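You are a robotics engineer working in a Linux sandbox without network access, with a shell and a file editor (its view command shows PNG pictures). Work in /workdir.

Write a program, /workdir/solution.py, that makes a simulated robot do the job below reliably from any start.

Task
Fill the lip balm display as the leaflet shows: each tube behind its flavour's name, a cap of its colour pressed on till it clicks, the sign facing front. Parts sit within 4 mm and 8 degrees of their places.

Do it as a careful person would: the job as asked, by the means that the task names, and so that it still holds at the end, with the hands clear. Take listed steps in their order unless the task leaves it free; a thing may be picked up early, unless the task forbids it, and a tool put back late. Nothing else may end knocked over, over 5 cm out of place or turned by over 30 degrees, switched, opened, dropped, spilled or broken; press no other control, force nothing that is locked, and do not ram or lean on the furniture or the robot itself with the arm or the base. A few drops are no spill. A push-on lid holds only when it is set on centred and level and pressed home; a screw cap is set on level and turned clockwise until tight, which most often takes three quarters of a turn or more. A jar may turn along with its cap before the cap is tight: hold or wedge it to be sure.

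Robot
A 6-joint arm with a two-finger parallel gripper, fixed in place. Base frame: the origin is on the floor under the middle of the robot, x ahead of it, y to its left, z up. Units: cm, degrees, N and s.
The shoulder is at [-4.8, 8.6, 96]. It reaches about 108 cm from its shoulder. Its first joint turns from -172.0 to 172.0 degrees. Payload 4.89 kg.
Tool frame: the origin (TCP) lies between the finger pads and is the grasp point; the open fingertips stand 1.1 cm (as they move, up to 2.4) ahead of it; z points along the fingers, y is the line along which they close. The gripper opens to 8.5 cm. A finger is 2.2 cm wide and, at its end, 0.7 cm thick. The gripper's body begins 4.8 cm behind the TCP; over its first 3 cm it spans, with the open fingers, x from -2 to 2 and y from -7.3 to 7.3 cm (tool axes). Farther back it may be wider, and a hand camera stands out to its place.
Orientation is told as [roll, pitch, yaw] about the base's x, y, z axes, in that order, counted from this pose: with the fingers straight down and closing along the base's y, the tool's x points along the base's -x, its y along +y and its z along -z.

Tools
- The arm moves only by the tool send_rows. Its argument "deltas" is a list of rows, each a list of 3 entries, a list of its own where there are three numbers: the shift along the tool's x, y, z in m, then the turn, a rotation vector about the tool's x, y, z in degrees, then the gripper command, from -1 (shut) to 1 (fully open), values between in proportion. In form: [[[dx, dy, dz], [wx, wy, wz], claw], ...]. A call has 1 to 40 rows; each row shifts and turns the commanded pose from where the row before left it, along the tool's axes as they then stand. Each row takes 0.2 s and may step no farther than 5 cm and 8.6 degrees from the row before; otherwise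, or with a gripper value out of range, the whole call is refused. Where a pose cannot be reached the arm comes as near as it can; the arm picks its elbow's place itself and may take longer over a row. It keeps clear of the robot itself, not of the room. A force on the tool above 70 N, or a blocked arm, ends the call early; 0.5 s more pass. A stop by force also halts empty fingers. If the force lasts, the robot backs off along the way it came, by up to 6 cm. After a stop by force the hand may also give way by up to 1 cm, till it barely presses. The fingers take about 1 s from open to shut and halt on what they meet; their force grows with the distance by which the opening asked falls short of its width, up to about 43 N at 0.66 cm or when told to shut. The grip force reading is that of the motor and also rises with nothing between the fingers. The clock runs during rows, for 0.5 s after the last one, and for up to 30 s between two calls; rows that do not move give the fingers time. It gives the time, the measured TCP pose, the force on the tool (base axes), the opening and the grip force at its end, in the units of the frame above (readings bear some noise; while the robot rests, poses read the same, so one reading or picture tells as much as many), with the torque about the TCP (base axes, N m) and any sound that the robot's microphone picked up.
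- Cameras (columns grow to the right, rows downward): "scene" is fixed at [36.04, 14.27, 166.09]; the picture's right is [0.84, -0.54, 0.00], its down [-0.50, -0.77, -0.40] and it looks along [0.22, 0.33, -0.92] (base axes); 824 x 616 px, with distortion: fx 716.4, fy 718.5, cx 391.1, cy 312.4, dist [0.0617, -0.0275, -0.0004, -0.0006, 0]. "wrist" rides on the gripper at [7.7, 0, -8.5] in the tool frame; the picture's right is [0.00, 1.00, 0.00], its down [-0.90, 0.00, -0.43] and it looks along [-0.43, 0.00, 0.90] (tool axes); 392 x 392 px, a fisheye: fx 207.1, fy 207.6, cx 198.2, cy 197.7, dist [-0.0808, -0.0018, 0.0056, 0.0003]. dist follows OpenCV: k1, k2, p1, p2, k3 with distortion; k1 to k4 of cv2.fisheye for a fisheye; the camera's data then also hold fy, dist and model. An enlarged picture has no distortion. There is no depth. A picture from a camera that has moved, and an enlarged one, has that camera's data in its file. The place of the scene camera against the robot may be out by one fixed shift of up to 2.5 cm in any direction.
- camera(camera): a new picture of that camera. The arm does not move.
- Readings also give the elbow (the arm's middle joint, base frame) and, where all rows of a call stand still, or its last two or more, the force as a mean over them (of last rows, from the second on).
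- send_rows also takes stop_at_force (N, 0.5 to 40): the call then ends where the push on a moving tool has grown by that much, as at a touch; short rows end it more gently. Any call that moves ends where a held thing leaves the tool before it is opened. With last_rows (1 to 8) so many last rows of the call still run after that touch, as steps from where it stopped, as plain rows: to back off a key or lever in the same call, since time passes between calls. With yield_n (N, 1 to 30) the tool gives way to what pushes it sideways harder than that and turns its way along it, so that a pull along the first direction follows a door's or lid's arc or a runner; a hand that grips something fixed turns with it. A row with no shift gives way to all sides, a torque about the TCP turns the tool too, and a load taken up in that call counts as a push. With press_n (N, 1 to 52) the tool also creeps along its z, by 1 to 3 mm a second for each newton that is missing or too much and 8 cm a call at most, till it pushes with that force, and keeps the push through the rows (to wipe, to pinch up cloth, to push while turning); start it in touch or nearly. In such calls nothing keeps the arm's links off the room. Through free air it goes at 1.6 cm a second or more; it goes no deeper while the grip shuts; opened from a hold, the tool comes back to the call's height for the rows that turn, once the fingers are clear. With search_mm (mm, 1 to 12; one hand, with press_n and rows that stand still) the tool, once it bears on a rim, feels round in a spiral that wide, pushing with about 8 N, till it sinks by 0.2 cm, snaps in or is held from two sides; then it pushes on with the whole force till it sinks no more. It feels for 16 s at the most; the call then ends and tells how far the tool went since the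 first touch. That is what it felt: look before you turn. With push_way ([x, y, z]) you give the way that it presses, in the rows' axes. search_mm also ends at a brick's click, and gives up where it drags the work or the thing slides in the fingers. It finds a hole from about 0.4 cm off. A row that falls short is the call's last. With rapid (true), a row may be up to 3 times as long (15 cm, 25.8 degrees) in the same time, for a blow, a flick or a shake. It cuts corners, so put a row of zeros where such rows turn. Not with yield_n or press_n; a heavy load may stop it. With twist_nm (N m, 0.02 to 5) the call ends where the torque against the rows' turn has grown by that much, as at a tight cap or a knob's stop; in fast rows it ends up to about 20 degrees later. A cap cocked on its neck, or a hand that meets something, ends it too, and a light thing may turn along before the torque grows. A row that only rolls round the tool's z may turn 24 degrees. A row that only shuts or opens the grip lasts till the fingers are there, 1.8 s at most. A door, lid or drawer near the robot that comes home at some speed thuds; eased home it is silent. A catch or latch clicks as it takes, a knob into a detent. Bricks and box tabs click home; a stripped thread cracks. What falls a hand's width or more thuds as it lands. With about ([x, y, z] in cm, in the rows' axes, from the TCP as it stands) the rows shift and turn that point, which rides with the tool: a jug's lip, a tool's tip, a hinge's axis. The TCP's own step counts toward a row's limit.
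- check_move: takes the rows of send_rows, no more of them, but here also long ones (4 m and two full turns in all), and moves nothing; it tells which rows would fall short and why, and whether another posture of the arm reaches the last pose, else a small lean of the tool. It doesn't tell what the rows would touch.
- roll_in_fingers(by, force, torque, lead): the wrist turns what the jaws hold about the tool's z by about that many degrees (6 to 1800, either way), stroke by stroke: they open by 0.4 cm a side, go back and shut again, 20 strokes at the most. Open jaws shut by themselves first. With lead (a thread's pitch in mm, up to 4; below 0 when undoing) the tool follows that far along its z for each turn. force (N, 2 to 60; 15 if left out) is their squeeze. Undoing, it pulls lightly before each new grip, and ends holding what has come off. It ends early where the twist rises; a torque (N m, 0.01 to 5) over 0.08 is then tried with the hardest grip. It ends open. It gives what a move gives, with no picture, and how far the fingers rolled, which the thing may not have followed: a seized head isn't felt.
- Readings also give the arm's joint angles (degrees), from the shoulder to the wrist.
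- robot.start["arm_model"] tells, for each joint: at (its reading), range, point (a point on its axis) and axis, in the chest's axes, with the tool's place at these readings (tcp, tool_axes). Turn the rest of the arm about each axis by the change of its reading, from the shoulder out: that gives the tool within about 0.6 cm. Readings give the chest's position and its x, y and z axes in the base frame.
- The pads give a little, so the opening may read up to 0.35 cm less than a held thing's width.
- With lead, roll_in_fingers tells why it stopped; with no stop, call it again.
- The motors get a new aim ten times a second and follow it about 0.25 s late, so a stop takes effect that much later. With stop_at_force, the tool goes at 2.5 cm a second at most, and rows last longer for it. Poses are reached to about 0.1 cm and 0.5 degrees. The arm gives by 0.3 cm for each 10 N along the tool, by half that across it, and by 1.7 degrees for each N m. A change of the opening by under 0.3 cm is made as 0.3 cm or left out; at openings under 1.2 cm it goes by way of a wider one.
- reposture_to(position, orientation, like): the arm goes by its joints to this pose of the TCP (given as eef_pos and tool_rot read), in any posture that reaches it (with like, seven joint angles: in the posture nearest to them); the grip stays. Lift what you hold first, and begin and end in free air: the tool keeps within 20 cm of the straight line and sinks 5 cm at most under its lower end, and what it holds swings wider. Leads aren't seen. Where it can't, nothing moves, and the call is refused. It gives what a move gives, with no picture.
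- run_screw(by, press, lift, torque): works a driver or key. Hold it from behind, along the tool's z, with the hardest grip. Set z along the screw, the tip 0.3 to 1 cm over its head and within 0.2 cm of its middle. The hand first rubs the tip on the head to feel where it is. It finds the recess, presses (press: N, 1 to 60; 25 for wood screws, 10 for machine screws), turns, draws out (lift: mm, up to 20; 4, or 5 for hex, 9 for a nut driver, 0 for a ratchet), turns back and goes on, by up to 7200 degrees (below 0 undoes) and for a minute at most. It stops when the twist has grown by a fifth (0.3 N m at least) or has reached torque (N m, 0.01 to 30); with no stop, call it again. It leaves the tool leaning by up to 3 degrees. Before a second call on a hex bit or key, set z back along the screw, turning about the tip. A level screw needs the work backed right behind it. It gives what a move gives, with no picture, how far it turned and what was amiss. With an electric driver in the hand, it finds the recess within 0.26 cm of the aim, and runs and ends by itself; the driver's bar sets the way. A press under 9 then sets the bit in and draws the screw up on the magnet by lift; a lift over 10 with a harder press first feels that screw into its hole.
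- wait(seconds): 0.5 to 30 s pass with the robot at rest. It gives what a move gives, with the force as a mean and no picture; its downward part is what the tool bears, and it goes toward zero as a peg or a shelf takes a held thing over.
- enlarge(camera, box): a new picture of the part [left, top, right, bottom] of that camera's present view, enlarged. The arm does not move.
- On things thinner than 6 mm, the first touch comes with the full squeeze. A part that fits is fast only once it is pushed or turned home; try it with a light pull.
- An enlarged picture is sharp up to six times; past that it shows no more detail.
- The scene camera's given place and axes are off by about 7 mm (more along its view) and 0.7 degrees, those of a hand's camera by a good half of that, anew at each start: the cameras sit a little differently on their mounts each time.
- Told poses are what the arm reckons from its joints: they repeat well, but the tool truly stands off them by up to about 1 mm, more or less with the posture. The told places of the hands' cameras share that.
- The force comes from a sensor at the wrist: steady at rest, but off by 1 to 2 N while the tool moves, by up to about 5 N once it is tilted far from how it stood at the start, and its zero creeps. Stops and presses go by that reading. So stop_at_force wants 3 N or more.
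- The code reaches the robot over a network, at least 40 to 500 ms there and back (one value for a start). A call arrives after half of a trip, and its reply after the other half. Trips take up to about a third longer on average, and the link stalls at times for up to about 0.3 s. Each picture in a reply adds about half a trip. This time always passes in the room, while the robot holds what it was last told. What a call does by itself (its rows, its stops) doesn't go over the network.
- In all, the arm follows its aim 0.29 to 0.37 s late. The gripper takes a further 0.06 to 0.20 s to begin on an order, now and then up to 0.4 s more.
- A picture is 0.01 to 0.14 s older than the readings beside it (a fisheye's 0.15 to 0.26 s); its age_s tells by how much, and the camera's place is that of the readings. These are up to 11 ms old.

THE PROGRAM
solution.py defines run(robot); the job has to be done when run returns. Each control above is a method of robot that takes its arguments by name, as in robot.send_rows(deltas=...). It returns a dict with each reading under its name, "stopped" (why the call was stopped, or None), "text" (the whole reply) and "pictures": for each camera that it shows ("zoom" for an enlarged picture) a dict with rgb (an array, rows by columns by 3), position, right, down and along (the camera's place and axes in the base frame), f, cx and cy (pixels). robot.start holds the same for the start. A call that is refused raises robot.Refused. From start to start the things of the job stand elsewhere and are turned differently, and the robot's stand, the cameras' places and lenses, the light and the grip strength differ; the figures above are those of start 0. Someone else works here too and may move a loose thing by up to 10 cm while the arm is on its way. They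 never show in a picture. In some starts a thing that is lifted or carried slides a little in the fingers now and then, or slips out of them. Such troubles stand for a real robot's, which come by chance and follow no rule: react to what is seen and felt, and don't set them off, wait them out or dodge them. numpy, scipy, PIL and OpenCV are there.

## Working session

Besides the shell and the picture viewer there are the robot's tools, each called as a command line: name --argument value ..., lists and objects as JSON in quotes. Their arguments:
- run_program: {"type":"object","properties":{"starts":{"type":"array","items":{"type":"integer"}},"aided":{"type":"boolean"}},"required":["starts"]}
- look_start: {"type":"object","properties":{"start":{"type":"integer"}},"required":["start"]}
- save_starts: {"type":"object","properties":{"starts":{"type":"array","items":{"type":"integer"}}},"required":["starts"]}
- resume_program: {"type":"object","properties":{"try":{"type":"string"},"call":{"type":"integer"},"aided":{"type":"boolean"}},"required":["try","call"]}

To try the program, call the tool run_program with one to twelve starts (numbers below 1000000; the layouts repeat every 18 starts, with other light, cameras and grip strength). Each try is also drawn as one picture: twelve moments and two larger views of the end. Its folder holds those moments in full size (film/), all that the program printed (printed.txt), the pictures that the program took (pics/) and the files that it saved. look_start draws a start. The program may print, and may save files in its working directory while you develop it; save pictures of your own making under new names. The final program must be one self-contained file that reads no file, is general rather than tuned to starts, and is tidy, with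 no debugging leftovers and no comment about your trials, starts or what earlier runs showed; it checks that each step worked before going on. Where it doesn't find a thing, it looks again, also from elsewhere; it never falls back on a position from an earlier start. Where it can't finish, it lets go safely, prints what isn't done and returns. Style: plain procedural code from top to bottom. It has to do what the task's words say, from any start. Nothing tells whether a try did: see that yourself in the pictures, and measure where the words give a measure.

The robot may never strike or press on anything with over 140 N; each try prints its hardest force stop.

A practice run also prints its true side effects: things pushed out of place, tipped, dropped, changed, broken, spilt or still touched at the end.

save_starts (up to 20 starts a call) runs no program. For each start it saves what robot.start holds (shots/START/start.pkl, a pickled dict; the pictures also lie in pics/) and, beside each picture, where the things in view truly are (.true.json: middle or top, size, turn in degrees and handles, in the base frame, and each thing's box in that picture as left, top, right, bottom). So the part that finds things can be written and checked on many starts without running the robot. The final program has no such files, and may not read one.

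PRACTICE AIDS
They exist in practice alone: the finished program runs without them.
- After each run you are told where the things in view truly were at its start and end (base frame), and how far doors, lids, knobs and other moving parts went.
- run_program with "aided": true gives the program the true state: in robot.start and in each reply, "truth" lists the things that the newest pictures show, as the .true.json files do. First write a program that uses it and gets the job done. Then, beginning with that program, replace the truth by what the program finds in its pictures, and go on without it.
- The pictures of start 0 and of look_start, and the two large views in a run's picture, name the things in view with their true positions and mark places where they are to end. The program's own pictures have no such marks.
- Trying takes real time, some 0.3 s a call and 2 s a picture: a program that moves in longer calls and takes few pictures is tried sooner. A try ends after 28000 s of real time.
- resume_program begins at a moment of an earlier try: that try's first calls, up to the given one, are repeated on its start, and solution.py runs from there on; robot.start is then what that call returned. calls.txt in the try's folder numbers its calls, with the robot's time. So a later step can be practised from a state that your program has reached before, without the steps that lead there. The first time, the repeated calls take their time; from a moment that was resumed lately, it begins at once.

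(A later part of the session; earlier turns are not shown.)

View /workdir/tmp/s.jpg

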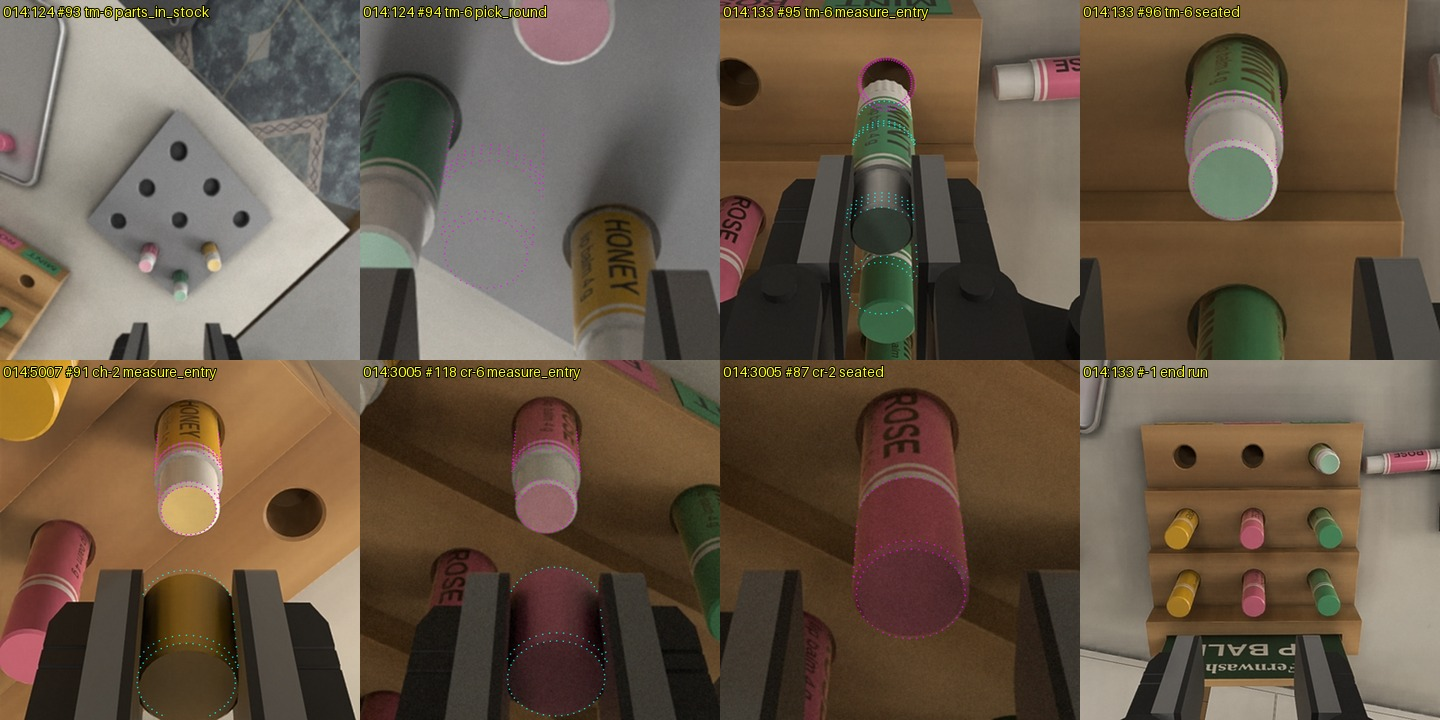

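```bash
cd /workdir; ls; wc -l src/*; cat src/a_head.py src/b_motion.py
```

```text
build.sh
core.py
pics
runs
shots
solution.py
src
start0
tmp
   27 src/a_head.py
  185 src/b_motion.py
  224 src/c_vision.py
   52 src/collect0.py
   37 src/d_shapes.py
   96 src/e_find.py
  481 src/f_job.py
   63 src/z_debug.py
 1165 total
"""Fill the lip balm display: the sign first, then row by row the tubes and their caps.

Lengths are in cm and angles in degrees. A pose is a pair (place, axes) in the base frame.
"""
import itertools
from types import SimpleNamespace

import cv2
import numpy as np
from scipy import ndimage
from scipy.spatial.transform import Rotation

# The arm and the hand.
SHOULDER = np.array([6.0, 0.0, 0.0])    # from the chest
SIDE_STEP, WRIST_LINK, HAND_LINK = 13.4, 10.0, 24.2
STRETCH = 80.8                          # the most that is asked from shoulder to wrist
ROLL = 165.0                            # the most that is asked of the last joint
FULL_OPEN = 8.5
FINGERTIP = 2.35                        # ahead of the TCP
LENS = np.array([7.7, 0.0, -8.5])       # the wrist camera in the tool frame
PRE_OPEN = 2.8                          # the opening that goes round a part
TALLEST = 15.3                          # what is carried stays this high above the table
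DOWN = np.diag([-1.0, 1.0, -1.0])
UP = np.array([0.0, 0.0, 1.0])

S = SimpleNamespace()                   # what is known of the robot and the room


# ---------------------------------------------------------------- geometry

def spin(vector):
    """The rotation matrix for a rotation vector."""
    return Rotation.from_rotvec(vector, degrees=True).as_matrix()


def spin_of(axes):
    """The rotation vector of a rotation matrix."""
    return Rotation.from_matrix(axes).as_rotvec(degrees=True)


def unit(vector):
    return vector / np.linalg.norm(vector, axis=-1, keepdims=True)


def wrap(angle):
    return (angle + 180.0) % 360.0 - 180.0


def bearing(vector):
    return np.degrees(np.arctan2(vector[1], vector[0]))


def level(angle):
    """The level unit vector of a bearing."""
    return spin(angle * UP)[:, 0]


def at_height(place, height):
    return np.array([place[0], place[1], height])


def world(pose, points):
    return pose[0] + np.asarray(points, float) @ pose[1].T


def local(pose, points):
    return (points - pose[0]) @ pose[1]


def attitude(heading, tilt=0.0):
    """Tool axes: the camera looks along the heading, and the fingers lean that way by tilt."""
    return spin(heading * UP) @ spin([0, -tilt, 0]) @ DOWN


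# ---------------------------------------------------------------- the arm

def posture(place, axes):
    """The arm's stretch, its first joint and its last joint for a pose of the tool."""
    wrist = place - HAND_LINK * axes[:, 2] - S.shoulder
    first = bearing(wrist) - np.degrees(np.arcsin(min(1.0, SIDE_STEP / np.hypot(*wrist[:2]))))
    side = level(first + 90)
    link = unit(np.cross(axes[:, 2], side))
    last = bearing(-link @ axes * [1, -1, 1])
    return np.linalg.norm(wrist - WRIST_LINK * link - SIDE_STEP * side), first, last


def outward(place):
    """The bearing of the arm when the tool stands upright at a place."""
    return posture(place, DOWN)[1]


def within_reach(place, axes):
    """The axes, leaned outward as far as it takes to reach the place."""
    for _ in range(120):
        stretch, first, _ = posture(place, axes)
        if stretch <= STRETCH:
            break
        axes = spin(0.5 * level(first - 90)) @ axes
    return axes


def tool():
    """The measured pose of the tool."""
    turn = Rotation.from_euler("xyz", S.reading["tool_rot"], degrees=True).as_matrix()
    return np.array(S.reading["eef_pos"], float), turn @ DOWN


def send(poses, **guard):
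    """Steps the tool through the poses. Returns why it was stopped, or None."""
    claw = float(np.clip(2 * S.opening / FULL_OPEN - 1, -1, 1))
    for first in range(0, len(poses), 40):
        rows = []
        for pose in poses[first:first + 40]:
            rows.append([(local(S.aim, pose[0]) / 100).tolist(),
                         spin_of(S.aim[1].T @ pose[1]).tolist(), claw])
            S.aim = pose
        S.reading = S.robot.send_rows(deltas=rows, **guard)
        S.heard += str(S.reading.get("heard", ""))
        place, axes = tool()
        astray = (np.linalg.norm(place - S.aim[0]) > 0.3
                  or np.linalg.norm(spin_of(axes.T @ S.aim[1])) > 1.2)
        if S.reading["stopped"] or (astray and not guard):
            S.aim = place, axes
        if S.reading["stopped"]:
            return S.reading["stopped"]
    return None


def split(place, axes):
    """A pose as seven numbers that can be blended: place, heading and lean."""
    lean = np.cross(-UP, axes[:, 2])
    lean = lean * np.degrees(np.arccos(np.clip(-axes[2, 2], -1, 1))) / max(np.linalg.norm(lean), 1e-9)
    middle = outward(place)
    heading = middle + wrap(bearing(-(spin(-lean) @ axes)[:, 0]) - middle)
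    return np.r_[place, heading, lean]


def path(place, axes, step):
    """Poses along the straight line to a pose, each within reach and one row from the last."""
    begin, end = split(*S.aim), split(place, axes)
    count = int(max(np.linalg.norm(end[:3] - begin[:3]) / step, np.linalg.norm(end[3:] - begin[3:]) / 8)) + 1
    for _ in range(8):
        poses = [S.aim]
        for q in np.linspace(begin, end, count + 1)[1:]:
            poses.append((q[:3], within_reach(q[:3], spin(q[4:]) @ attitude(q[3]))))
        if max(np.linalg.norm(spin_of(a[1].T @ b[1])) for a, b in zip(poses, poses[1:])) < 8.4:
            break
        count += count // 3 + 1
    return poses[1:]


def move(place, axes=None, step=4.0, **guard):
    """Goes straight to a pose and comes to rest. Returns why it was stopped, or None."""
    poses = path(np.asarray(place, float), S.aim[1] if axes is None else axes, step)
    return send(poses + poses[-1:] * (0 if guard else 2), **guard)


def grip(opening):
    """Sets the fingers and returns the opening that they reach."""
    S.opening = opening
    send([S.aim] * 4)
    return S.reading["opening"]


def go(place, axes=None, step=4.0):
    """A move through free air."""
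    stopped = move(place, axes, step)
    if stopped:
        raise RuntimeError(stopped)


def rise():
    """Straight up, until the fingers and what they hold are above everything on the table."""
    safe = S.table + TALLEST + (FINGERTIP if S.held is None else max(FINGERTIP, S.held[0][2]))
    if S.aim[0][2] < safe - 0.2:
        go(at_height(S.aim[0], safe))
    return safe


def travel(place, axes):
    """Up and across, to a pose or to the safe height above it."""
    go(at_height(place, max(rise(), place[2])), axes)


def hover(place, axes):
    """Up, across and down to a pose."""
    travel(place, axes)
    go(place, axes)


def settle(place, axes, ahead, tolerance):
    """Brings the point that far ahead of the TCP exactly over its aim.

    Tiny steps aren't followed, so each correction swings out first.
    """
    for attempt in range(10):
        stopped = send(path(place + 0.35, spin([0.9, 0.9, 0.9]) @ axes, 4.0) + [(place, axes)] * 3)
        if stopped:
            raise RuntimeError(stopped)
        S.aim = tool()
        miss = world(S.aim, ahead * UP) - world((place, axes), ahead * UP)
        if np.hypot(*miss[:2]) < tolerance + 0.003 * attempt and np.linalg.norm(spin_of(S.aim[1].T @ axes)) < 0.45:
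            break


def sink(depth, force, step=0.1):
    """Straight down until the push has grown by force. Returns whether it has."""
    stopped = move(S.aim[0] - depth * UP, step=step, stop_at_force=force)
    if stopped and "force" not in stopped:
        raise RuntimeError(stopped)
    return bool(stopped)
```

```bash
cd /workdir; cat src/c_vision.py src/d_shapes.py
```

```text
# ---------------------------------------------------------------- pictures

def view_of(picture):
    """A wrist picture with its lens, the hand's pose and the picture's gradients."""
    rgb = cv2.GaussianBlur(picture["rgb"].astype(np.float32), (0, 0), 0.8)
    slope = [cv2.Sobel(rgb, -1, 1, 0) / 8, cv2.Sobel(rgb, -1, 0, 1) / 8]
    grain = np.median(np.linalg.norm(np.dstack(slope), axis=2))
    faint = 1.5 * grain + 0.012 * cv2.blur(rgb.mean(2), (7, 7))
    return SimpleNamespace(
        rgb=rgb, slope=[s / np.maximum(faint, 0.1)[..., None] for s in slope], raw=slope,
        focal=np.array([picture["f"], picture.get("fy", picture["f"])]),
        centre=np.array([picture["cx"], picture["cy"]]),
        bend=picture["dist"] if picture.get("model") == "fisheye" else None,
        hand=tool(), opening=S.reading["opening"])


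def camera(view):
    """The pose of a view's camera, corrected for how it sits on its mount."""
    return world(view.hand, S.lens[0] + S.mount[:3]), view.hand[1] @ S.lens[1] @ spin(S.mount[3:])


def pixels(view, rays):
    """Where rays, given in the camera's axes, fall in the picture."""
    if view.bend is None:
        return rays[..., :2] / np.maximum(rays[..., 2:], 1e-3) * view.focal + view.centre
    off = np.hypot(rays[..., :1], rays[..., 1:2]) + 1e-9
    angle = np.arctan2(off, rays[..., 2:])
    bent = angle * np.polyval([*view.bend[::-1], 1.0], angle * angle)
    return rays[..., :2] * (bent / off) * view.focal + view.centre


def project(view, points):
    return pixels(view, local(camera(view), points))


def sample(image, spots):
    """The image's values at pixel places, zero outside it."""
    flat = spots.reshape(-1, spots.shape[-2], 2).astype(np.float32)
    values = cv2.remap(image, flat, None, cv2.INTER_LINEAR)
    return values.reshape(spots.shape[:-1] + image.shape[2:])


def look(middle=None, radius=None):
    """A wrist picture: the whole view, or enlarged on a ball."""
    if middle is None:
        return view_of(S.robot.camera(camera="wrist")["pictures"]["wrist"])
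    ray = local(S.lens, local(tool(), middle))
    size = S.fisheye.rgb.shape[0]
    half = np.clip(S.fisheye.focal[0] * radius / np.linalg.norm(ray), size / 12, size / 3)
    spot = np.clip(pixels(S.fisheye, ray), half, size - half)
    reply = S.robot.enlarge(camera="wrist", box=np.r_[spot - half, spot + half].tolist())
    return view_of(reply["pictures"]["zoom"])


def in_sight(view, points):
    """Which points lie in the picture, and not behind the fingers."""
    spots = project(view, points)
    inside = np.all((spots > 3) & (spots < np.array(view.rgb.shape[1::-1]) - 4), axis=-1)
    eye, ends = local(view.hand, camera(view)[0]), local(view.hand, points)
    share = (eye[0] - 1.1) / np.maximum(eye[0] - ends[..., :1], 1e-3)
    _, side, ahead = np.moveaxis(eye + share * (ends - eye), -1, 0)
    aside = np.abs(side) - view.opening / 2
    back = FINGERTIP + 0.1 - ahead
    covered = (back > 0) & (share[..., 0] < 1) & (aside > -0.1 - 0.3 * np.maximum(back - 4, 0)) & (aside < 0.9 + 0.7 * back)
    return inside & ~covered


# ---------------------------------------------------------------- shapes
# A shape is a table of edge points: place, direction, the normals of the two faces
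# that meet there, and whether the edge shows only as an outline of a smooth side.

def line(begin, end, face, other, smooth=0, gap=0.5):
    count = max(3, int(np.linalg.norm(np.subtract(end, begin)) / gap))
    places = np.linspace(begin, end, 2 * count + 1)[1::2]
    rest = np.r_[unit(np.subtract(end, begin, dtype=float)), face, other, smooth]
    return np.c_[places, np.tile(rest, (count, 1))]


def ring(radius, height, face=0, count=36):
    """A circle on a round side. With face 1 or -1 it also bounds a top or a bottom."""
    out = np.array([level(a) for a in np.arange(count) * 360 / count])
    end = np.tile(face * UP, (count, 1))
    return np.c_[radius * out + height * UP, np.cross(UP, out), out, end, np.zeros(count)]


def barrel(radius, low, high):
    return np.vstack([line(radius * level(a) + low * UP, radius * level(a) + high * UP,
                           level(a - 3), level(a + 3), 1, 0.2) for a in range(0, 360, 6)])


def plate(width, near, far, height, gap=0.5):
    """The four edges of a level rectangle."""
    x = width / 2
    corners = [(-x, near, height), (x, near, height), (x, far, height), (-x, far, height)]
    return np.vstack([line(corners[k - 1], corners[k], UP, level(90 * k + 180), 0, gap) for k in range(4)])


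def shifted(shape, place):
    return shape + np.r_[place, np.zeros(10)]


def edges(view, shape, pose):
    """The shape's edge points that can be seen at a pose, with their directions."""
    toward = unit(local(pose, camera(view)[0]) - shape[:, :3])
    first, second = (toward * shape[:, 6:9]).sum(1), (toward * shape[:, 9:12]).sum(1)
    shown = np.where(shape[:, 12] > 0, first * second < 0, np.maximum(first, second) > 0.1)
    shown &= in_sight(view, world(pose, shape[:, :3]))
    return shape[shown, :3], shape[shown, 3:6]


def normals(view, points, directions):
    """The edge points' pixel places and the edges' normals there."""
    spots = project(view, points)
    run = project(view, points + 0.01 * directions) - spots
    return spots, unit(run[..., ::-1] * [-1, 1] + 1e-12)


def nudged(pose, step, pivot):
    """A pose moved along and about its own axes."""
    axes = pose[1] @ spin(step[3:6])
    return world(pose, pivot + step[:3]) - axes @ pivot, axes


def edge_field(across, down):
    """The doubled angle of a colour gradient as a vector, of length 1 on a clear edge."""
    xx, yy, xy = (across * across).sum(2), (down * down).sum(2), (across * down).sum(2)
    return np.dstack([xx - yy, 2 * xy]) / (xx + yy + 4)[..., None]


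def search(view, shape, pose, span):
    """The pose within span (three shifts, three turns) whose edges suit the picture best."""
    points, directions = edges(view, shape, pose)
    if len(points) < 12:
        return pose, 0.0
    keep = np.random.default_rng(0).permutation(len(points))[:140]
    points, directions = points[keep], directions[keep]
    pivot = points.mean(0)
    lever = np.radians([np.linalg.norm(np.cross(points - pivot, axis), axis=1).mean() for axis in np.eye(3)])
    scale = np.r_[1, 1, 1, lever]
    pixel = np.linalg.norm(world(pose, pivot) - camera(view)[0]) / view.focal[0]
    field = edge_field(*view.slope)
    room = np.array(span, float) * scale
    while True:
        cell = pixel
        while np.prod(2 * np.ceil(room / cell) + 1) > 25000:
            cell *= 1.1
        steps = [np.linspace(-r, r, 2 * int(np.ceil(r / cell)) + 1) / s for r, s in zip(room, scale)]
        shifts = np.array(list(itertools.product(*steps[:3])))
        soft = cv2.GaussianBlur(field, (0, 0), 0.45 * cell / pixel)
        best = -1.0, pose
        for turn in itertools.product(*steps[3:]):
            turned = nudged(pose, np.r_[0, 0, 0, turn], pivot)
            places = world(turned, points)
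            x, y = normals(view, places, directions @ turned[1].T)[1].T
            found = sample(soft, project(view, places + (shifts @ pose[1].T)[:, None]))
            scores = (found[..., 0] @ (x * x - y * y) + found[..., 1] @ (2 * x * y)) / len(points)
            if scores.max() > best[0]:
                best = scores.max(), (turned[0] + pose[1] @ shifts[scores.argmax()], turned[1])
        score, pose = best
        if cell == pixel:
            return pose, score
        room = np.minimum(room, 1.5 * cell)


def match(view, shape, pose, reach):
    """For each edge point, the picture's edge within reach pixels of it."""
    points, directions = edges(view, shape, pose)
    if len(points) == 0:
        return points, points[:, :2], points[:, :2]
    spots, normal = normals(view, world(pose, points), directions @ pose[1].T)
    offsets = np.arange(-reach - 1, reach + 1.1, 0.5)
    probes = spots[:, None] + normal[:, None] * offsets[:, None]
    steep, clear = (np.linalg.norm(sum(sample(s, probes) * normal[:, None, k:k + 1] for k, s in enumerate(pair)), axis=2)
                    for pair in (view.raw, view.slope))
    before, middle, after = steep[:, :-4], steep[:, 2:-2], steep[:, 4:]
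    peaks = (middle >= steep[:, 1:-3]) & (middle >= steep[:, 3:-1]) & (clear[:, 2:-2] > 1)
    worth = peaks * np.sqrt(middle) / (1 + (offsets[2:-2] / reach) ** 2)
    at = np.arange(len(points)), worth.argmax(1)
    between = (after - before)[at] / np.maximum(2 * (2 * middle - before - after)[at], 1e-6)
    offset = offsets[2:-2][at[1]] + np.clip(between, -0.5, 0.5)
    good = worth[at] > 0
    return points[good], (spots + normal * offset[:, None])[good], normal[good]


def refine(views, shape, pose, span, mount=(0,) * 6, starts=None):
    """Fits the pose, and the camera's mount if that has a span too, to the pictures' edges.

    With starts, the first pairing of edges is made from each picture's own pose.
    """
    spread, base, pivot = np.r_[span, mount].astype(float), S.mount, shape[:, :3].mean(0)

    def trial(q):
        S.mount = base + q[6:] * spread[6:]
        return nudged(pose, q * spread, pivot)

    def misses(q):
        tried = trial(q)
        return np.concatenate([((project(view, world(tried, points)) - spots) * normal).sum(1)
                               for view, (points, spots, normal) in zip(views, matches)])

    q = np.zeros(12)
    for reach in (3.0, 2.0, 1.5, 1.5):
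        matches = [match(view, shape, start, reach) for view, start in zip(views, starts or [trial(q)] * len(views))]
        for _ in range(10 if starts else 3):
            miss = misses(q)
            slopes = np.array([(misses(q + 1e-4 * e) - miss) / 1e-4 if s else 0 * miss
                               for e, s in zip(np.eye(12), spread)])
            weighted = slopes / (1 + (3 * miss / reach) ** 2)
            q = q - np.linalg.solve(weighted @ slopes.T + 4 * np.eye(12), weighted @ miss + 4 * q)
        starts = None
    return trial(q)


def likeness(view, shape, pose):
    """How well the shape's edges at a pose run along the picture's: 1 at best, 0 by chance."""
    return search(view, shape, pose, np.zeros(6))[1]


def locate(view, shape, pose, span):
    """Finds a shape near a guess. Returns its pose and its likeness."""
    pose = refine([view], shape, search(view, shape, pose, span)[0], span)
    return pose, likeness(view, shape, pose)

def board(length, thickness, low, high):
    """The top and the upright edges of a standing board."""
    corners = [(x * length / 2, y * thickness / 2, x, y) for x in (-1, 1) for y in (-1, 1)]
    return np.vstack([plate(length, -thickness / 2, thickness / 2, high, 0.25)]
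                     + [line((x, y, low), (x, y, high), (a, 0, 0), (0, b, 0), 0, 0.4) for x, y, a, b in corners])


# The display stands on its origin, with x to the right and y to the back as a customer sees it.
ROWS = [(2.9, 5.8), (-1.5, 4.6), (-5.9, 3.4)]       # y and height, in the order of the leaflet
COLUMNS = [-5.0, 0.0, 5.0]
SLOT = np.array([0.0, 6.6, 8.5])
STEPS = np.vstack([plate(16.0, y - 2.2, y + 2.2, z, 1.0) for y, z in ROWS]
                  + [plate(16.0, 5.1, 8.1, 8.5, 1.0), shifted(plate(13.2, -0.35, 0.35, 0.0, 0.3), SLOT)])
DISPLAY = np.vstack([STEPS] + [shifted(ring(0.82, -0.07, 1, 20), [x, y, z]) for y, z in ROWS for x in COLUMNS])
HOLE = np.vstack([ring(0.82, -0.1, 1, 60), ring(0.925, 0.0, 1, 60)])

# Each part stands on its origin. The sign faces its own -y.
TUBE_HEAD = np.vstack([ring(0.582, 6.2, 1), ring(0.658, 6.138), barrel(0.658, 5.0, 6.0), barrel(0.79, 2.2, 4.7)]
                      + [ring(0.79, z) for z in (4.885, 4.662, 4.527, 4.393)])
TUBE = np.vstack([TUBE_HEAD, barrel(0.79, 0.8, 2.2), ring(0.77, 0.0, -1)] + [ring(0.79, z) for z in (1.215, 1.345, 1.475)])
CAP = np.vstack([ring(0.731, 1.8, 1, 48), ring(0.791, 1.69, 0, 48), ring(0.79, -0.03, -1, 48), barrel(0.79, 0.1, 1.6)])
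SIGN = board(13.0, 0.57, 1.7, 7.0)
SIGN_IN_REST = np.vstack([SIGN, plate(15.0, -2.25, 2.25, 1.3)])

HUES = {"mint": 148, "rose": 338, "honey": 44}      # left to right in the leaflet
WOOD = 31

# shape, standing and top: its edges in the fingers, on its stand and from afar.
# tips: how high above its foot the fingertips hold it. depth: how far it goes in or on.
TUBES = SimpleNamespace(name="tube", shape=TUBE, standing=TUBE_HEAD, top=ring(0.62, 6.17, 1, 20),
                        height=6.2, width=1.55, length=0.0, tips=3.2, aside=0.0, depth=2.0,
                        disc=0.58, strength={"mint": 0.22, "rose": 0.23, "honey": 0.37})
CAPS = SimpleNamespace(name="cap", shape=CAP, standing=CAP, top=ring(0.77, 1.75, 1, 20),
                       height=1.8, width=1.55, length=0.0, tips=0.45, aside=0.0, depth=1.3,
                       disc=0.79, strength={"mint": 0.48, "rose": 0.47, "honey": 0.75})
SIGNS = SimpleNamespace(name="sign", shape=SIGN, standing=SIGN, top=plate(13.0, -0.285, 0.285, 7.0),
                        height=7.0, width=0.6, length=12.4, tips=4.0, aside=2.0, depth=1.6)
```

```bash
cd /workdir; cat src/e_find.py
```

```text
# ---------------------------------------------------------------- finding things

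def tint(rgb):
    """Hue, saturation and brightness, with the light's colour taken out."""
    hsv = cv2.cvtColor((rgb / S.white).astype(np.float32).reshape(1, -1, 3), cv2.COLOR_RGB2HSV)
    return np.moveaxis(hsv.reshape(np.shape(rgb)), -1, 0)


def coloured(rgb, hue, tolerance, least, most=1.0):
    hues, strength, light = tint(rgb)
    return (np.abs(wrap(hues - hue)) < tolerance) & (strength > least) & (strength <= most) & (light > 8)


def flavoured(rgb, kind, flavour):
    strength = kind.strength[flavour]
    return coloured(rgb, HUES[flavour], 18, 0.55 * strength, 1.4 * strength)


def white_of(view):
    """The light's colour: that of the brightest surfaces which do not burn out."""
    rgb = view.rgb[view.rgb.max(2) < 250]
    white = np.median(rgb[rgb.min(1) > np.percentile(rgb.min(1), 85)], axis=0)
    return white / white.mean()


def from_above(view, middle, radius, cell):
    """The picture laid out on the level plane through middle: the places and their colours."""
    ticks = np.arange(-radius, radius, cell)
    places = middle + np.dstack([*np.meshgrid(ticks, ticks), np.zeros((len(ticks),) * 2)])
    return places, sample(view.rgb, project(view, places))


def peaks(places, response, window, least):
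    """The places of the response's local maxima, the strongest first."""
    found = (response == ndimage.maximum_filter(response, window)) & (response > least)
    kept = []
    for place in places[found][np.argsort(-response[found])]:
        if all(np.linalg.norm(place - other) > 1.0 for other in kept):
            kept.append(place)
    return kept


def spot_display(view, doubt):
    """Likely poses of the display in a wide picture. doubt: of the table's height."""
    eye = camera(view)[0]
    places, rgb = from_above(view, at_height(eye, S.table + 5), 60, 0.5)
    wood = ndimage.uniform_filter(coloured(rgb, WOOD, 12, 0.25).astype(float), 28)
    shape = np.vstack([DISPLAY] + [shifted(kind.top, seat) for kind, seat in S.fitted])
    for place in peaks(places, wood, 31, 0.35)[:3]:
        middles = [place + (place - eye) * up / (place[2] - eye[2]) - 5 * UP for up in {-doubt, 0, doubt}]
        guesses = [search(view, shape, (middle, spin(yaw * UP)), [3, 3, 0, 0, 0, 45])
                   for middle in middles for yaw in (0, 90, 180, 270)]
        yield search(view, shape, max(guesses, key=lambda guess: guess[1])[0], [1.5, 1.5, doubt / 2, 0, 0, 3])[0]


def spot_sign(view):
    """Likely poses of the sign in its rest in a wide picture, the best first."""
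    places, rgb = from_above(view, at_height(camera(view)[0], S.table + 2.5), 55, 0.5)
    wood = coloured(rgb, WOOD, 12, 0.25) & ~ndimage.binary_dilation(before_display(view, places), iterations=2)
    guesses = [search(view, SIGN_IN_REST, (at_height(place, S.table + 0.5), np.eye(3)), [4, 4, 0, 0, 0, 90])
               for place in peaks(places, ndimage.gaussian_filter(wood.astype(float), 5), 21, 0.12)[:10]]
    return [pose for pose, _ in sorted(guesses, key=lambda guess: -guess[1])
            if np.abs(local(S.display, pose[0])[:2]).max() > 10][:4]


def before_display(view, places):
    """Whether what shows at these places in a picture is the display or something on it."""
    eye = camera(view)[0]
    x, y, z = local(S.display, eye + np.multiply.outer(np.linspace(0.6, 1.0, 30), places - eye)).T
    return np.any((np.abs(x) < 8.0) & (np.abs(y) < 8.1) & (z < 9.6 + y / 3), axis=-1).T


def on_side_of(view, place, top, kind):
    """Whether what shows at a place in a picture is the side of the part that has this top."""
    ray = place - camera(view)[0]
    below = place + np.linspace(0, 0.75 * kind.height, 20)[:, None] * ray / -ray[2]
    return np.hypot(*(below - top).T[:2]).min() < 0.18 * kind.height


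def spot_parts(view, kind, middle, radius):
    """The upright tubes or caps round a place, by the coloured disc on top: (flavour, foot)."""
    places, rgb = from_above(view, at_height(middle, S.table + 0.45 + kind.height), radius, 0.08)
    x, y = np.meshgrid(*[np.arange(-13, 14) * 0.08] * 2)
    apart = np.hypot(x, y) - kind.disc
    rim, disc = np.exp(-(apart / 0.06) ** 2), (apart < -0.17) * 1.0
    rim, disc, twice = rim / rim.sum(), disc / disc.sum(), 2 * np.arctan2(y, x)
    light = np.log(rgb + 8)
    field = edge_field(cv2.Sobel(light, -1, 1, 0) * 10, cv2.Sobel(light, -1, 0, 1) * 10)
    roundness = cv2.filter2D(field[..., 0], -1, rim * np.cos(twice)) + cv2.filter2D(field[..., 1], -1, rim * np.sin(twice))
    inside = cv2.filter2D(rgb, -1, disc)
    found = [(flavour, top) for flavour in HUES
             for top in peaks(places, roundness * flavoured(inside, kind, flavour), 25, 0.6)]
    return [(flavour, top - kind.height * UP) for flavour, top in found if not before_display(view, top)
            and not any(on_side_of(view, top, other, kind) for name, other in found if name == flavour and other is not top)]
```

```bash
cd /workdir; sed -n 1,420p src/f_job.py
```

```text
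# ---------------------------------------------------------------- what stands in the way
# A block reaches down from its top: (top middle, axes, half length, half width, rounding).

def on_display(x, y, z):
    return world(S.display, [x, y, z])


def display_blocks(pose):
    blocks = [(world(pose, [0, y, z]), pose[1], 8.0, 2.2, 0.0) for y, z in ROWS]
    blocks.append((world(pose, SLOT), pose[1], 8.0, 1.5, 0.0))
    return blocks + [(world(pose, seat + kind.height * UP), pose[1], kind.length / 2, 0.0, kind.width / 2)
                     for kind, seat in S.fitted]


def clearance(points, blocks):
    """How far each point lies outside all blocks."""
    gaps = []
    for top, axes, length, width, rounding in blocks:
        x, y, z = np.moveaxis(local((top, axes), points), -1, 0)
        beside = np.hypot(np.maximum(np.abs(x) - length, 0), np.maximum(np.abs(y) - width, 0)) - rounding
        gaps.append(np.maximum(beside, z))
    return np.min(gaps, axis=0)


def display_shape(view, pose):
    """Those edges of the display and of the parts in it that nothing on it hides."""
    shape = np.vstack([DISPLAY] + [shifted(kind.top, seat) for kind, seat in S.fitted])
    points = world(pose, shape[:, :3])[:, None]
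    rays = points + unit(camera(view)[0] - points) * np.arange(0.4, 10, 0.4)[:, None]
    return shape[clearance(rays, display_blocks(pose)).min(1) > 0]


# ---------------------------------------------------------------- getting to know the table

def overlook(middle, aside=0.0):
    """Takes the camera high above a place."""
    heading = outward(middle)
    away = at_height(middle + aside * level(heading + 90) - S.shoulder, 0)
    place = S.shoulder + unit(away) * np.clip(np.linalg.norm(away), 40, 76)
    travel(at_height(place, S.table + 36), attitude(outward(place)))


def locate_display(guess, span):
    view = look(world(guess, 6 * UP), 12.5)
    return locate(view, display_shape(view, guess), guess, span)


def find_display(near, doubt):
    """Searches for the display from above a place and from its sides. doubt: of the table's height."""
    for aside in (0, 18, -18, 40, -40):
        overlook(near, aside)
        view = look()
        if S.white is None:
            S.white = white_of(view)
        for guess in spot_display(view, doubt):
            pose, like = locate_display(guess, [1, 1, 0.2 + doubt / 3, 0, 0, 3])
            if like > 0.42:
                S.display, S.table = pose, pose[0][2]
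                return
    raise LookupError("the display was not found")


def follow_display():
    """Measures the display anew. Returns False if it had been moved."""
    pose, like = locate_display(S.display, [0.6, 0.6, 0.1, 0, 0, 2])
    if like > 0.38:
        S.display = pose
        return True
    find_display(S.display[0], 0)
    return False


def front_view(y, z, x=0.0):
    """A pose over the display, from which the camera looks toward its back."""
    place = on_display(x, y, z)
    return place, attitude(outward(place) + np.clip(wrap(bearing(S.display[1][:, 1]) - outward(place)), -160, 160))


def viewpoints():
    """Poses round the display that differ in heading, lean and distance."""
    middle = on_display(0, 0, 4.5)
    heading = outward(middle)
    for turn, sideways, forward, distance in ((0, 0, 8, 36), (75, 25, 10, 27), (-75, -25, 10, 27), (0, 0, 35, 25)):
        axes = spin(sideways * level(heading) + forward * level(heading - 90)) @ attitude(heading + turn)
        for _ in range(3):
            place = middle - axes @ (LENS + distance * unit(np.array([-0.15, 0, 1])))
            axes = within_reach(place, axes)
        yield at_height(place, max(place[2], S.table + 18)), axes
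    yield front_view(-8, 18)


def calibrate():
    """Works out how the wrist camera sits on its mount. Returns a view of the display's front."""
    for _ in range(4):
        views, starts = [], []
        for place, axes in viewpoints():
            travel(place, axes)
            views.append(look(on_display(0, 0, 5), 12))
            starts.append(locate(views[-1], DISPLAY, S.display, [1.8, 1.8, 1.5, 0, 0, 2.5])[0])
        pose = refine(views, DISPLAY, S.display, [2, 2, 2, 0, 0, 3], [0.7] * 6, starts)
        if min(likeness(view, DISPLAY, pose) for view in views) > 0.45:
            S.display, S.table = pose, pose[0][2]
            return views[-1]
        S.mount = np.zeros(6)
        find_display(S.display[0], 2)
    raise LookupError("the pictures of the display do not agree")


def centre_on_fingers():
    """Corrects the camera's mount sideways, so that the two pads show evenly about the TCP."""
    half = grip(PRE_OPEN) / 2
    pads = np.vstack([line((1.1, side * (half + y), -1), (1.1, side * (half + y), 2), (1, 0, 0), (1, 0, 0), 0, 0.1)
                      for side in (-1, 1) for y in (0.15, 0.64)])
    view = look(world(tool(), [1.1, 0, 0.5]), 4)
    view.opening = FULL_OPEN
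    pose, like = locate(view, pads, view.hand, [0, 0.25, 0, 0, 0, 0])
    if like > 0.4:
        S.mount[:3] -= local(view.hand, pose[0])


def read_labels(view):
    """The columns' flavours, by the colours of the name labels or else as the leaflet has them."""
    patch = np.array(list(itertools.product(np.linspace(-1.8, 1.8, 13), [-8.1], np.linspace(1.1, 2.3, 5))))
    flavours = []
    for x in COLUMNS:
        rgb = sample(view.rgb, project(view, world(S.display, patch + [x, 0, 0])))
        flavours.append(max(HUES, key=lambda flavour: coloured(rgb, HUES[flavour], 16, 0.22).mean()))
    return flavours if len(set(flavours)) == 3 else list(HUES)


def find_sign():
    """Searches for the sign round the display."""
    for aside in (0, -18, 18, -35, 35):
        overlook(S.display[0], aside)
        for guess in spot_sign(look()):
            view = look(world(guess, 3.5 * UP), 10)
            pose, like = locate(view, SIGN_IN_REST, guess, [1, 1, 0.4, 0, 0, 4])
            if like > 0.45 and likeness(view, SIGN, pose) > 0.55:
                return pose
    raise LookupError("the sign was not found")


def printed_side(view, pose):
    """-1 if the print is on the -y side of a sign at this pose, else 1, by the side in view."""
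    side = np.sign(local(pose, camera(view)[0])[1])
    face = np.array(list(itertools.product(np.linspace(-6, 6, 25), [0.3 * side], np.linspace(2.2, 6.6, 9))))
    plain = coloured(sample(view.rgb, project(view, world(pose, face))), WOOD, 15, 0.25).mean() > 0.4
    return -side if plain else side


def survey(kind, flavour, attempt):
    """The middle of the largest group of parts round the display that has the flavour, or None.

    A part counts if it shows at the same place from two sides, which a picture of one does not.
    """
    heading, aside = outward(S.display[0]), (0, 14, -14)[attempt]
    stand = S.display[0] - 12 * level(heading)
    overlook(stand, aside)
    seen, wide = [], look()
    for turn in range(30 * attempt, 360, 60):
        middle = on_display(0, 0, 4) + (22 + 8 * attempt) * level(heading + turn)
        if in_sight(wide, middle[None])[0]:
            seen += [part for part in spot_parts(look(middle, 17), kind, middle, 20)
                     if all(np.linalg.norm(part[1] - other[1]) > 1.5 for other in seen)]
    groups = [np.array([foot for _, foot in seen if np.linalg.norm(foot - place) < 11])
              for name, place in seen if name == flavour]
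    for group in sorted(groups, key=len, reverse=True)[:3]:
        middle = group.mean(0)
        overlook(middle)
        again = [part for part in spot_parts(look(middle + kind.height * UP, 13), kind, middle, 14)
                 if np.linalg.norm(group - part[1], axis=1).min() < 0.9]
        if any(name == flavour for name, _ in again):
            return np.mean([foot for _, foot in again], axis=0)
    return None


# ---------------------------------------------------------------- planning a grasp

def grasp(kind, foot, heading, tilt):
    """The pose of the tool that holds a part standing upright on foot."""
    lean, axes = np.sin(np.radians(tilt)), attitude(heading, tilt)
    tips = foot + (kind.tips + 1.1 * lean) * UP + (0.7 * lean - kind.aside) * level(heading)
    return tips - FINGERTIP * axes[:, 2], axes


def hand_points():
    """Points on the outline of the fingers, the gripper's body and the camera, in the tool frame."""
    half = PRE_OPEN / 2
    profile = np.array([(1.1, half + 0.7, FINGERTIP), (1.1, half + 1.5, 1.1), (1.4, half + 1.6, -1.4),
                        (2.0, half + 3.4, -2.0), (2.0, 7.3, -4.8), (4.0, 7.3, -8.0)])
    sides = [np.c_[np.full(25, a * x), np.linspace(-y, y, 25), np.full(25, z)] for x, y, z in profile for a in (-1, 0, 1)]
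    return np.vstack(sides + [LENS + list(itertools.product(np.arange(-2, 2.1, 0.5), (-1.5, 0, 1.5), [1.0]))])


def effort(kind, foot, heading, tilt, blocks):
    """What speaks against a grasp: reach, the last joint's range, tight room and a blocked view."""
    place, axes = grasp(kind, foot, heading, tilt)
    stretch, _, last = posture(place + (kind.depth + 3.5) * UP, axes)
    eye = world((place + (kind.depth + 3) * UP, axes), LENS)
    sight = np.linspace(eye, foot + (kind.depth + 0.3) * UP, 30)[:-5]
    return (abs(last) / 100 + tilt / 12 + max(0, stretch - 78) / 3 + 20 * max(0, stretch - STRETCH + 0.3)
            + 100 * (abs(last) > ROLL) + 10 * max(0, 0.8 - clearance(world((place, axes), HAND), blocks).min())
            + 4 * max(0, 0.5 - clearance(sight, blocks).min()))


def best_heading(kind, foot, tilt, blocks):
    """The least effort of holding a round part at a place with this tilt, and its heading."""
    headings = bearing(S.display[1][:, 0]) + np.arange(0, 360, 15)
    return min((effort(kind, foot, heading, tilt, blocks), heading) for heading in headings)


HAND = hand_points()
TILTS = (0, 5, 10, 15, 20, 25, 30)


# ---------------------------------------------------------------- picking

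def take(kind, foot, heading, tilt, flip=0):
    """Closes the fingers on a standing part and lifts it. flip: the heading against the part's x."""
    place, axes = grasp(kind, foot, heading, tilt)
    settle(at_height(place, S.aim[0][2]), axes, FINGERTIP, 0.08)
    if sink(S.aim[0][2] - place[2], 8, 0.4):
        raise RuntimeError(f"the fingers met something on the way to a {kind.name}")
    send([S.aim] * 2)
    hand = tool()
    if abs(grip(0.0) - kind.width) > 0.3:
        grip(PRE_OPEN)
        raise RuntimeError(f"the fingers missed a {kind.name}")
    S.held = local(hand, foot) * [1, 0, 1], hand[1].T @ spin((heading - flip) * UP)
    S.tilt, S.origin = tilt, (foot, heading - flip)
    go(S.aim[0] + 2.5 * UP, step=0.8)


def pick_sign(seat):
    """Takes the sign by its top edge, in a grasp that also suits the slot."""
    pose = find_sign()
    side = np.sign(local(pose, S.shoulder)[1])
    travel(world(pose, [0, 0, 20]), attitude(bearing(-side * pose[1][:, 1])))
    view = look(world(pose, 3.5 * UP), 10)
    pose, like = locate(view, SIGN, pose, [1, 1, 0.3, 0, 0, 4])
    if like < 0.5:
        raise RuntimeError("the sign is no longer where it was")
    if printed_side(view, pose) > 0:
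        pose = pose[0], pose[1] @ spin(180 * UP)
    yaw, blocks = bearing(pose[1][:, 0]), display_blocks(S.display)
    _, flip, tilt = min((effort(SIGNS, pose[0], yaw + flip, tilt, blocks)
                         + effort(SIGNS, on_display(*seat), bearing(S.display[1][:, 0]) + flip, tilt, blocks), flip, tilt)
                        for flip in (0, 180) for tilt in TILTS)
    hover(*grasp(SIGNS, pose[0] + 5 * UP, yaw + flip, tilt))
    pose, like = locate(look(world(pose, 5 * UP), 7.5), SIGN, pose, [0.3, 0.3, 0.1, 0, 0, 1.5])
    if like < 0.5:
        raise RuntimeError("the sign is no longer where it was")
    take(SIGNS, pose[0], bearing(pose[1][:, 0]) + flip, tilt, flip)


def parts_in_stock(kind, flavour):
    """Looks closely at where the parts of a kind stand, and searches the table if the flavour isn't there."""
    for attempt in range(4):
        middle = S.stock.get(kind.name)
        if middle is not None:
            travel(middle + 3 * level(outward(middle)) + (kind.height + 15) * UP, attitude(outward(middle)))
            parts = spot_parts(look(middle + kind.height * UP, 11), kind, middle, 13)
            if any(name == flavour for name, _ in parts):
                return parts
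        if attempt < 3:
            S.stock[kind.name] = survey(kind, flavour, attempt)
    raise LookupError(f"no {flavour} {kind.name} was found")


def pick_round(kind, flavour, seat, attempt):
    """Takes a tube or a cap of a flavour, in a grasp that also suits its seat."""
    parts, blocks = parts_in_stock(kind, flavour), display_blocks(S.display)
    feet = sorted((place for name, place in parts if name == flavour), key=lambda place: np.linalg.norm(place - S.shoulder))
    foot = feet[attempt % len(feet)]
    around = blocks + [(place + kind.height * UP, np.eye(3), 0.0, 0.0, 0.8) for _, place in parts if place is not foot]
    plans = []
    for tilt in TILTS:
        cost, heading = best_heading(kind, foot, tilt, around)
        plans.append((cost + best_heading(kind, on_display(*seat), tilt, blocks)[0], heading, tilt))
    _, heading, tilt = min(plans)
    hover(*grasp(kind, foot + (kind.height - kind.tips + 2.2) * UP, heading, tilt))
    view = look(foot + (kind.height - 1) * UP, 2.6)
    (foot, _), like = locate(view, kind.standing, (foot, np.eye(3)), [0.7, 0.7, 0.5, 0, 0, 0])
    top = sample(view.rgb, project(view, foot + ring(0.3, kind.height)[:, :3]))
    if like < 0.38 or flavoured(top, kind, flavour).mean() < 0.6:
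        raise RuntimeError(f"the {flavour} {kind.name} is no longer where it was")
    take(kind, foot, heading, tilt)


# ---------------------------------------------------------------- placing

def holding(foot, heading):
    """The pose of the tool at which the held part stands upright on foot."""
    axes = spin(heading * UP) @ S.held[1].T
    return foot - axes @ S.held[0], axes


def held_foot():
    return world(tool(), S.held[0])


def measure_held(view, kind):
    """Measures how the part sits in the fingers. A slide has to show clearly to be believed."""
    guess = world(view.hand, S.held[0]), view.hand[1] @ S.held[1]
    pose, like = locate(view, kind.shape, guess, [0.08, 0.03, 0.04, 0, 0.3, 0])
    if like < 0.5:
        slid = [locate(view, kind.shape, (world(guess, drop * UP), guess[1]), [0.8, 0.03, 0.07, 0, 10, 0])
                for drop in np.arange(-1.2, 0.35, 0.15)]
        pose, like = max(slid + [(pose, like + 0.1)], key=lambda found: found[1])
    if like > 0.35:
        S.held = local(view.hand, pose[0]), view.hand[1].T @ pose[1]


def measure_entry(kind, seat):
    """From above a seat, measures the held part and the mouth that it has to meet."""
    entry = on_display(*seat) + kind.depth * UP
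    if kind is SIGNS:
        view = look(entry + 4 * UP, 8)
        pose, like = locate(view, display_shape(view, S.display), S.display, [0.3, 0.3, 0.05, 0, 0, 0.5])
        if like > 0.35:
            S.display = pose
        entry = on_display(*seat) + kind.depth * UP
    elif kind is TUBES:
        view = look(entry + 4.6 * UP, 4.2)
        (entry, _), like = locate(view, HOLE, (entry, S.display[1]), [0.3, 0.3, 0.02, 0, 0, 0])
        measure_held(view, kind)
    else:
        view = look(entry + 1.5 * UP, 3.4)
        pose, like = locate(view, TUBE_HEAD, (entry - TUBES.height * UP, S.display[1]), [0.4, 0.4, 0.04, 1, 1, 0])
        entry = world(pose, TUBES.height * UP)
        measure_held(view, kind)
    return entry if like > (0.5 if kind is CAPS else 0.35) else None


def approach(kind, seat):
    """Carries the part to above its seat, following the display. Returns its turn against that."""
    for _ in range(3):
        foot, yaw = on_display(*seat), bearing(S.display[1][:, 0])
        heading = yaw if kind is SIGNS else best_heading(kind, foot, S.tilt, display_blocks(S.display))[1]
        travel(*holding(foot, heading))
        if follow_display():
            return heading - yaw
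    raise RuntimeError("the display does not stay in its place")


def insert(kind, seat):
    """Sets the held part into or onto its seat, trying again where it lands on the rim."""
    turn = approach(kind, seat)
    for miss in [(0, 0)] * 2 + [(0.08, 0), (-0.08, 0), (0, 0.06), (0, -0.06), (0.16, 0), (-0.16, 0)]:
        go(*holding(on_display(*seat) + (kind.depth + 3.4) * UP, bearing(S.display[1][:, 0]) + turn))
        entry = measure_entry(kind, seat)
        if entry is None:
            turn = approach(kind, seat)
            continue
        heading = bearing(S.display[1][:, 0]) + turn
        settle(*holding(entry + spin(heading * UP) @ [*miss, 0.35], heading), S.held[0][2], 0.035)
        S.heard = ""
        sink(kind.depth + 0.7, 4)
        if kind is not CAPS and 0.3 < entry[2] - held_foot()[2] < kind.depth - 0.25:
            sink(kind.depth, 9)
        if entry[2] - held_foot()[2] > kind.depth / 2:
            if kind is CAPS and "snap" not in S.heard:
                sink(1.6, 26)
            return
        go(S.aim[0] + 1.0 * UP)
    raise RuntimeError(f"the {kind.name} would not go home")


def release(kind):
    """Opens the fingers and lifts them clear of the part."""
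    grip(PRE_OPEN)
    S.held = None
    go(S.aim[0] + (kind.height - kind.tips + 2.2) * UP)


def press_home(kind, seat):
    """Presses on top of a part with the shut fingertips."""
    top, axes = on_display(*seat) + kind.height * UP, S.aim[1]
    tip = np.r_[np.clip(-12 * axes[2, :2], [-0.8, -0.4], [0.8, 0.4]), FINGERTIP]
    hover(top + 2.5 * UP - axes @ tip, axes)
    grip(0.0)
    sink(3.8, 34 if kind is CAPS else 8)
    go(top + 2.5 * UP - axes @ tip, axes)
    grip(PRE_OPEN)


def stands_at(view, kind, foot, tolerance):
    """Whether a view shows a part upright on a place of the display."""
    pose, like = locate(view, kind.standing, (foot, S.display[1]), [0.4, 0.4, 0.3, 1, 1, 2 * (kind is SIGNS)])
    return like > 0.4 and np.linalg.norm(world(pose, kind.height * UP) - foot - kind.height * UP) < tolerance


def seated(kind, seat):
    """Whether a part stands in its seat, seen from where the hand is or else from the front."""
    if kind is not SIGNS and stands_at(look(on_display(*seat) + (kind.height - 1) * UP, 2.6), kind, on_display(*seat), 0.45):
        return True
    travel(*front_view(seat[1] - 2, seat[2] + kind.height + 11, seat[0]))
    follow_display()
    return stands_at(look(on_display(*seat) + (kind.height - 1) * UP, 3 + kind.length / 2), kind, on_display(*seat), 0.55)


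def fit(kind, flavour, seat):
    """Fetches one part and seats it."""
    for attempt in range(8):
        try:
            if S.held is None:
                grip(PRE_OPEN)
                if kind is SIGNS:
                    pick_sign(seat)
                else:
                    pick_round(kind, flavour, seat, attempt)
            insert(kind, seat)
            release(kind)
            if (kind is not CAPS or "snap" in S.heard) and seated(kind, seat):
                return
            press_home(kind, seat)
            if seated(kind, seat):
                return
        except RuntimeError as trouble:
```

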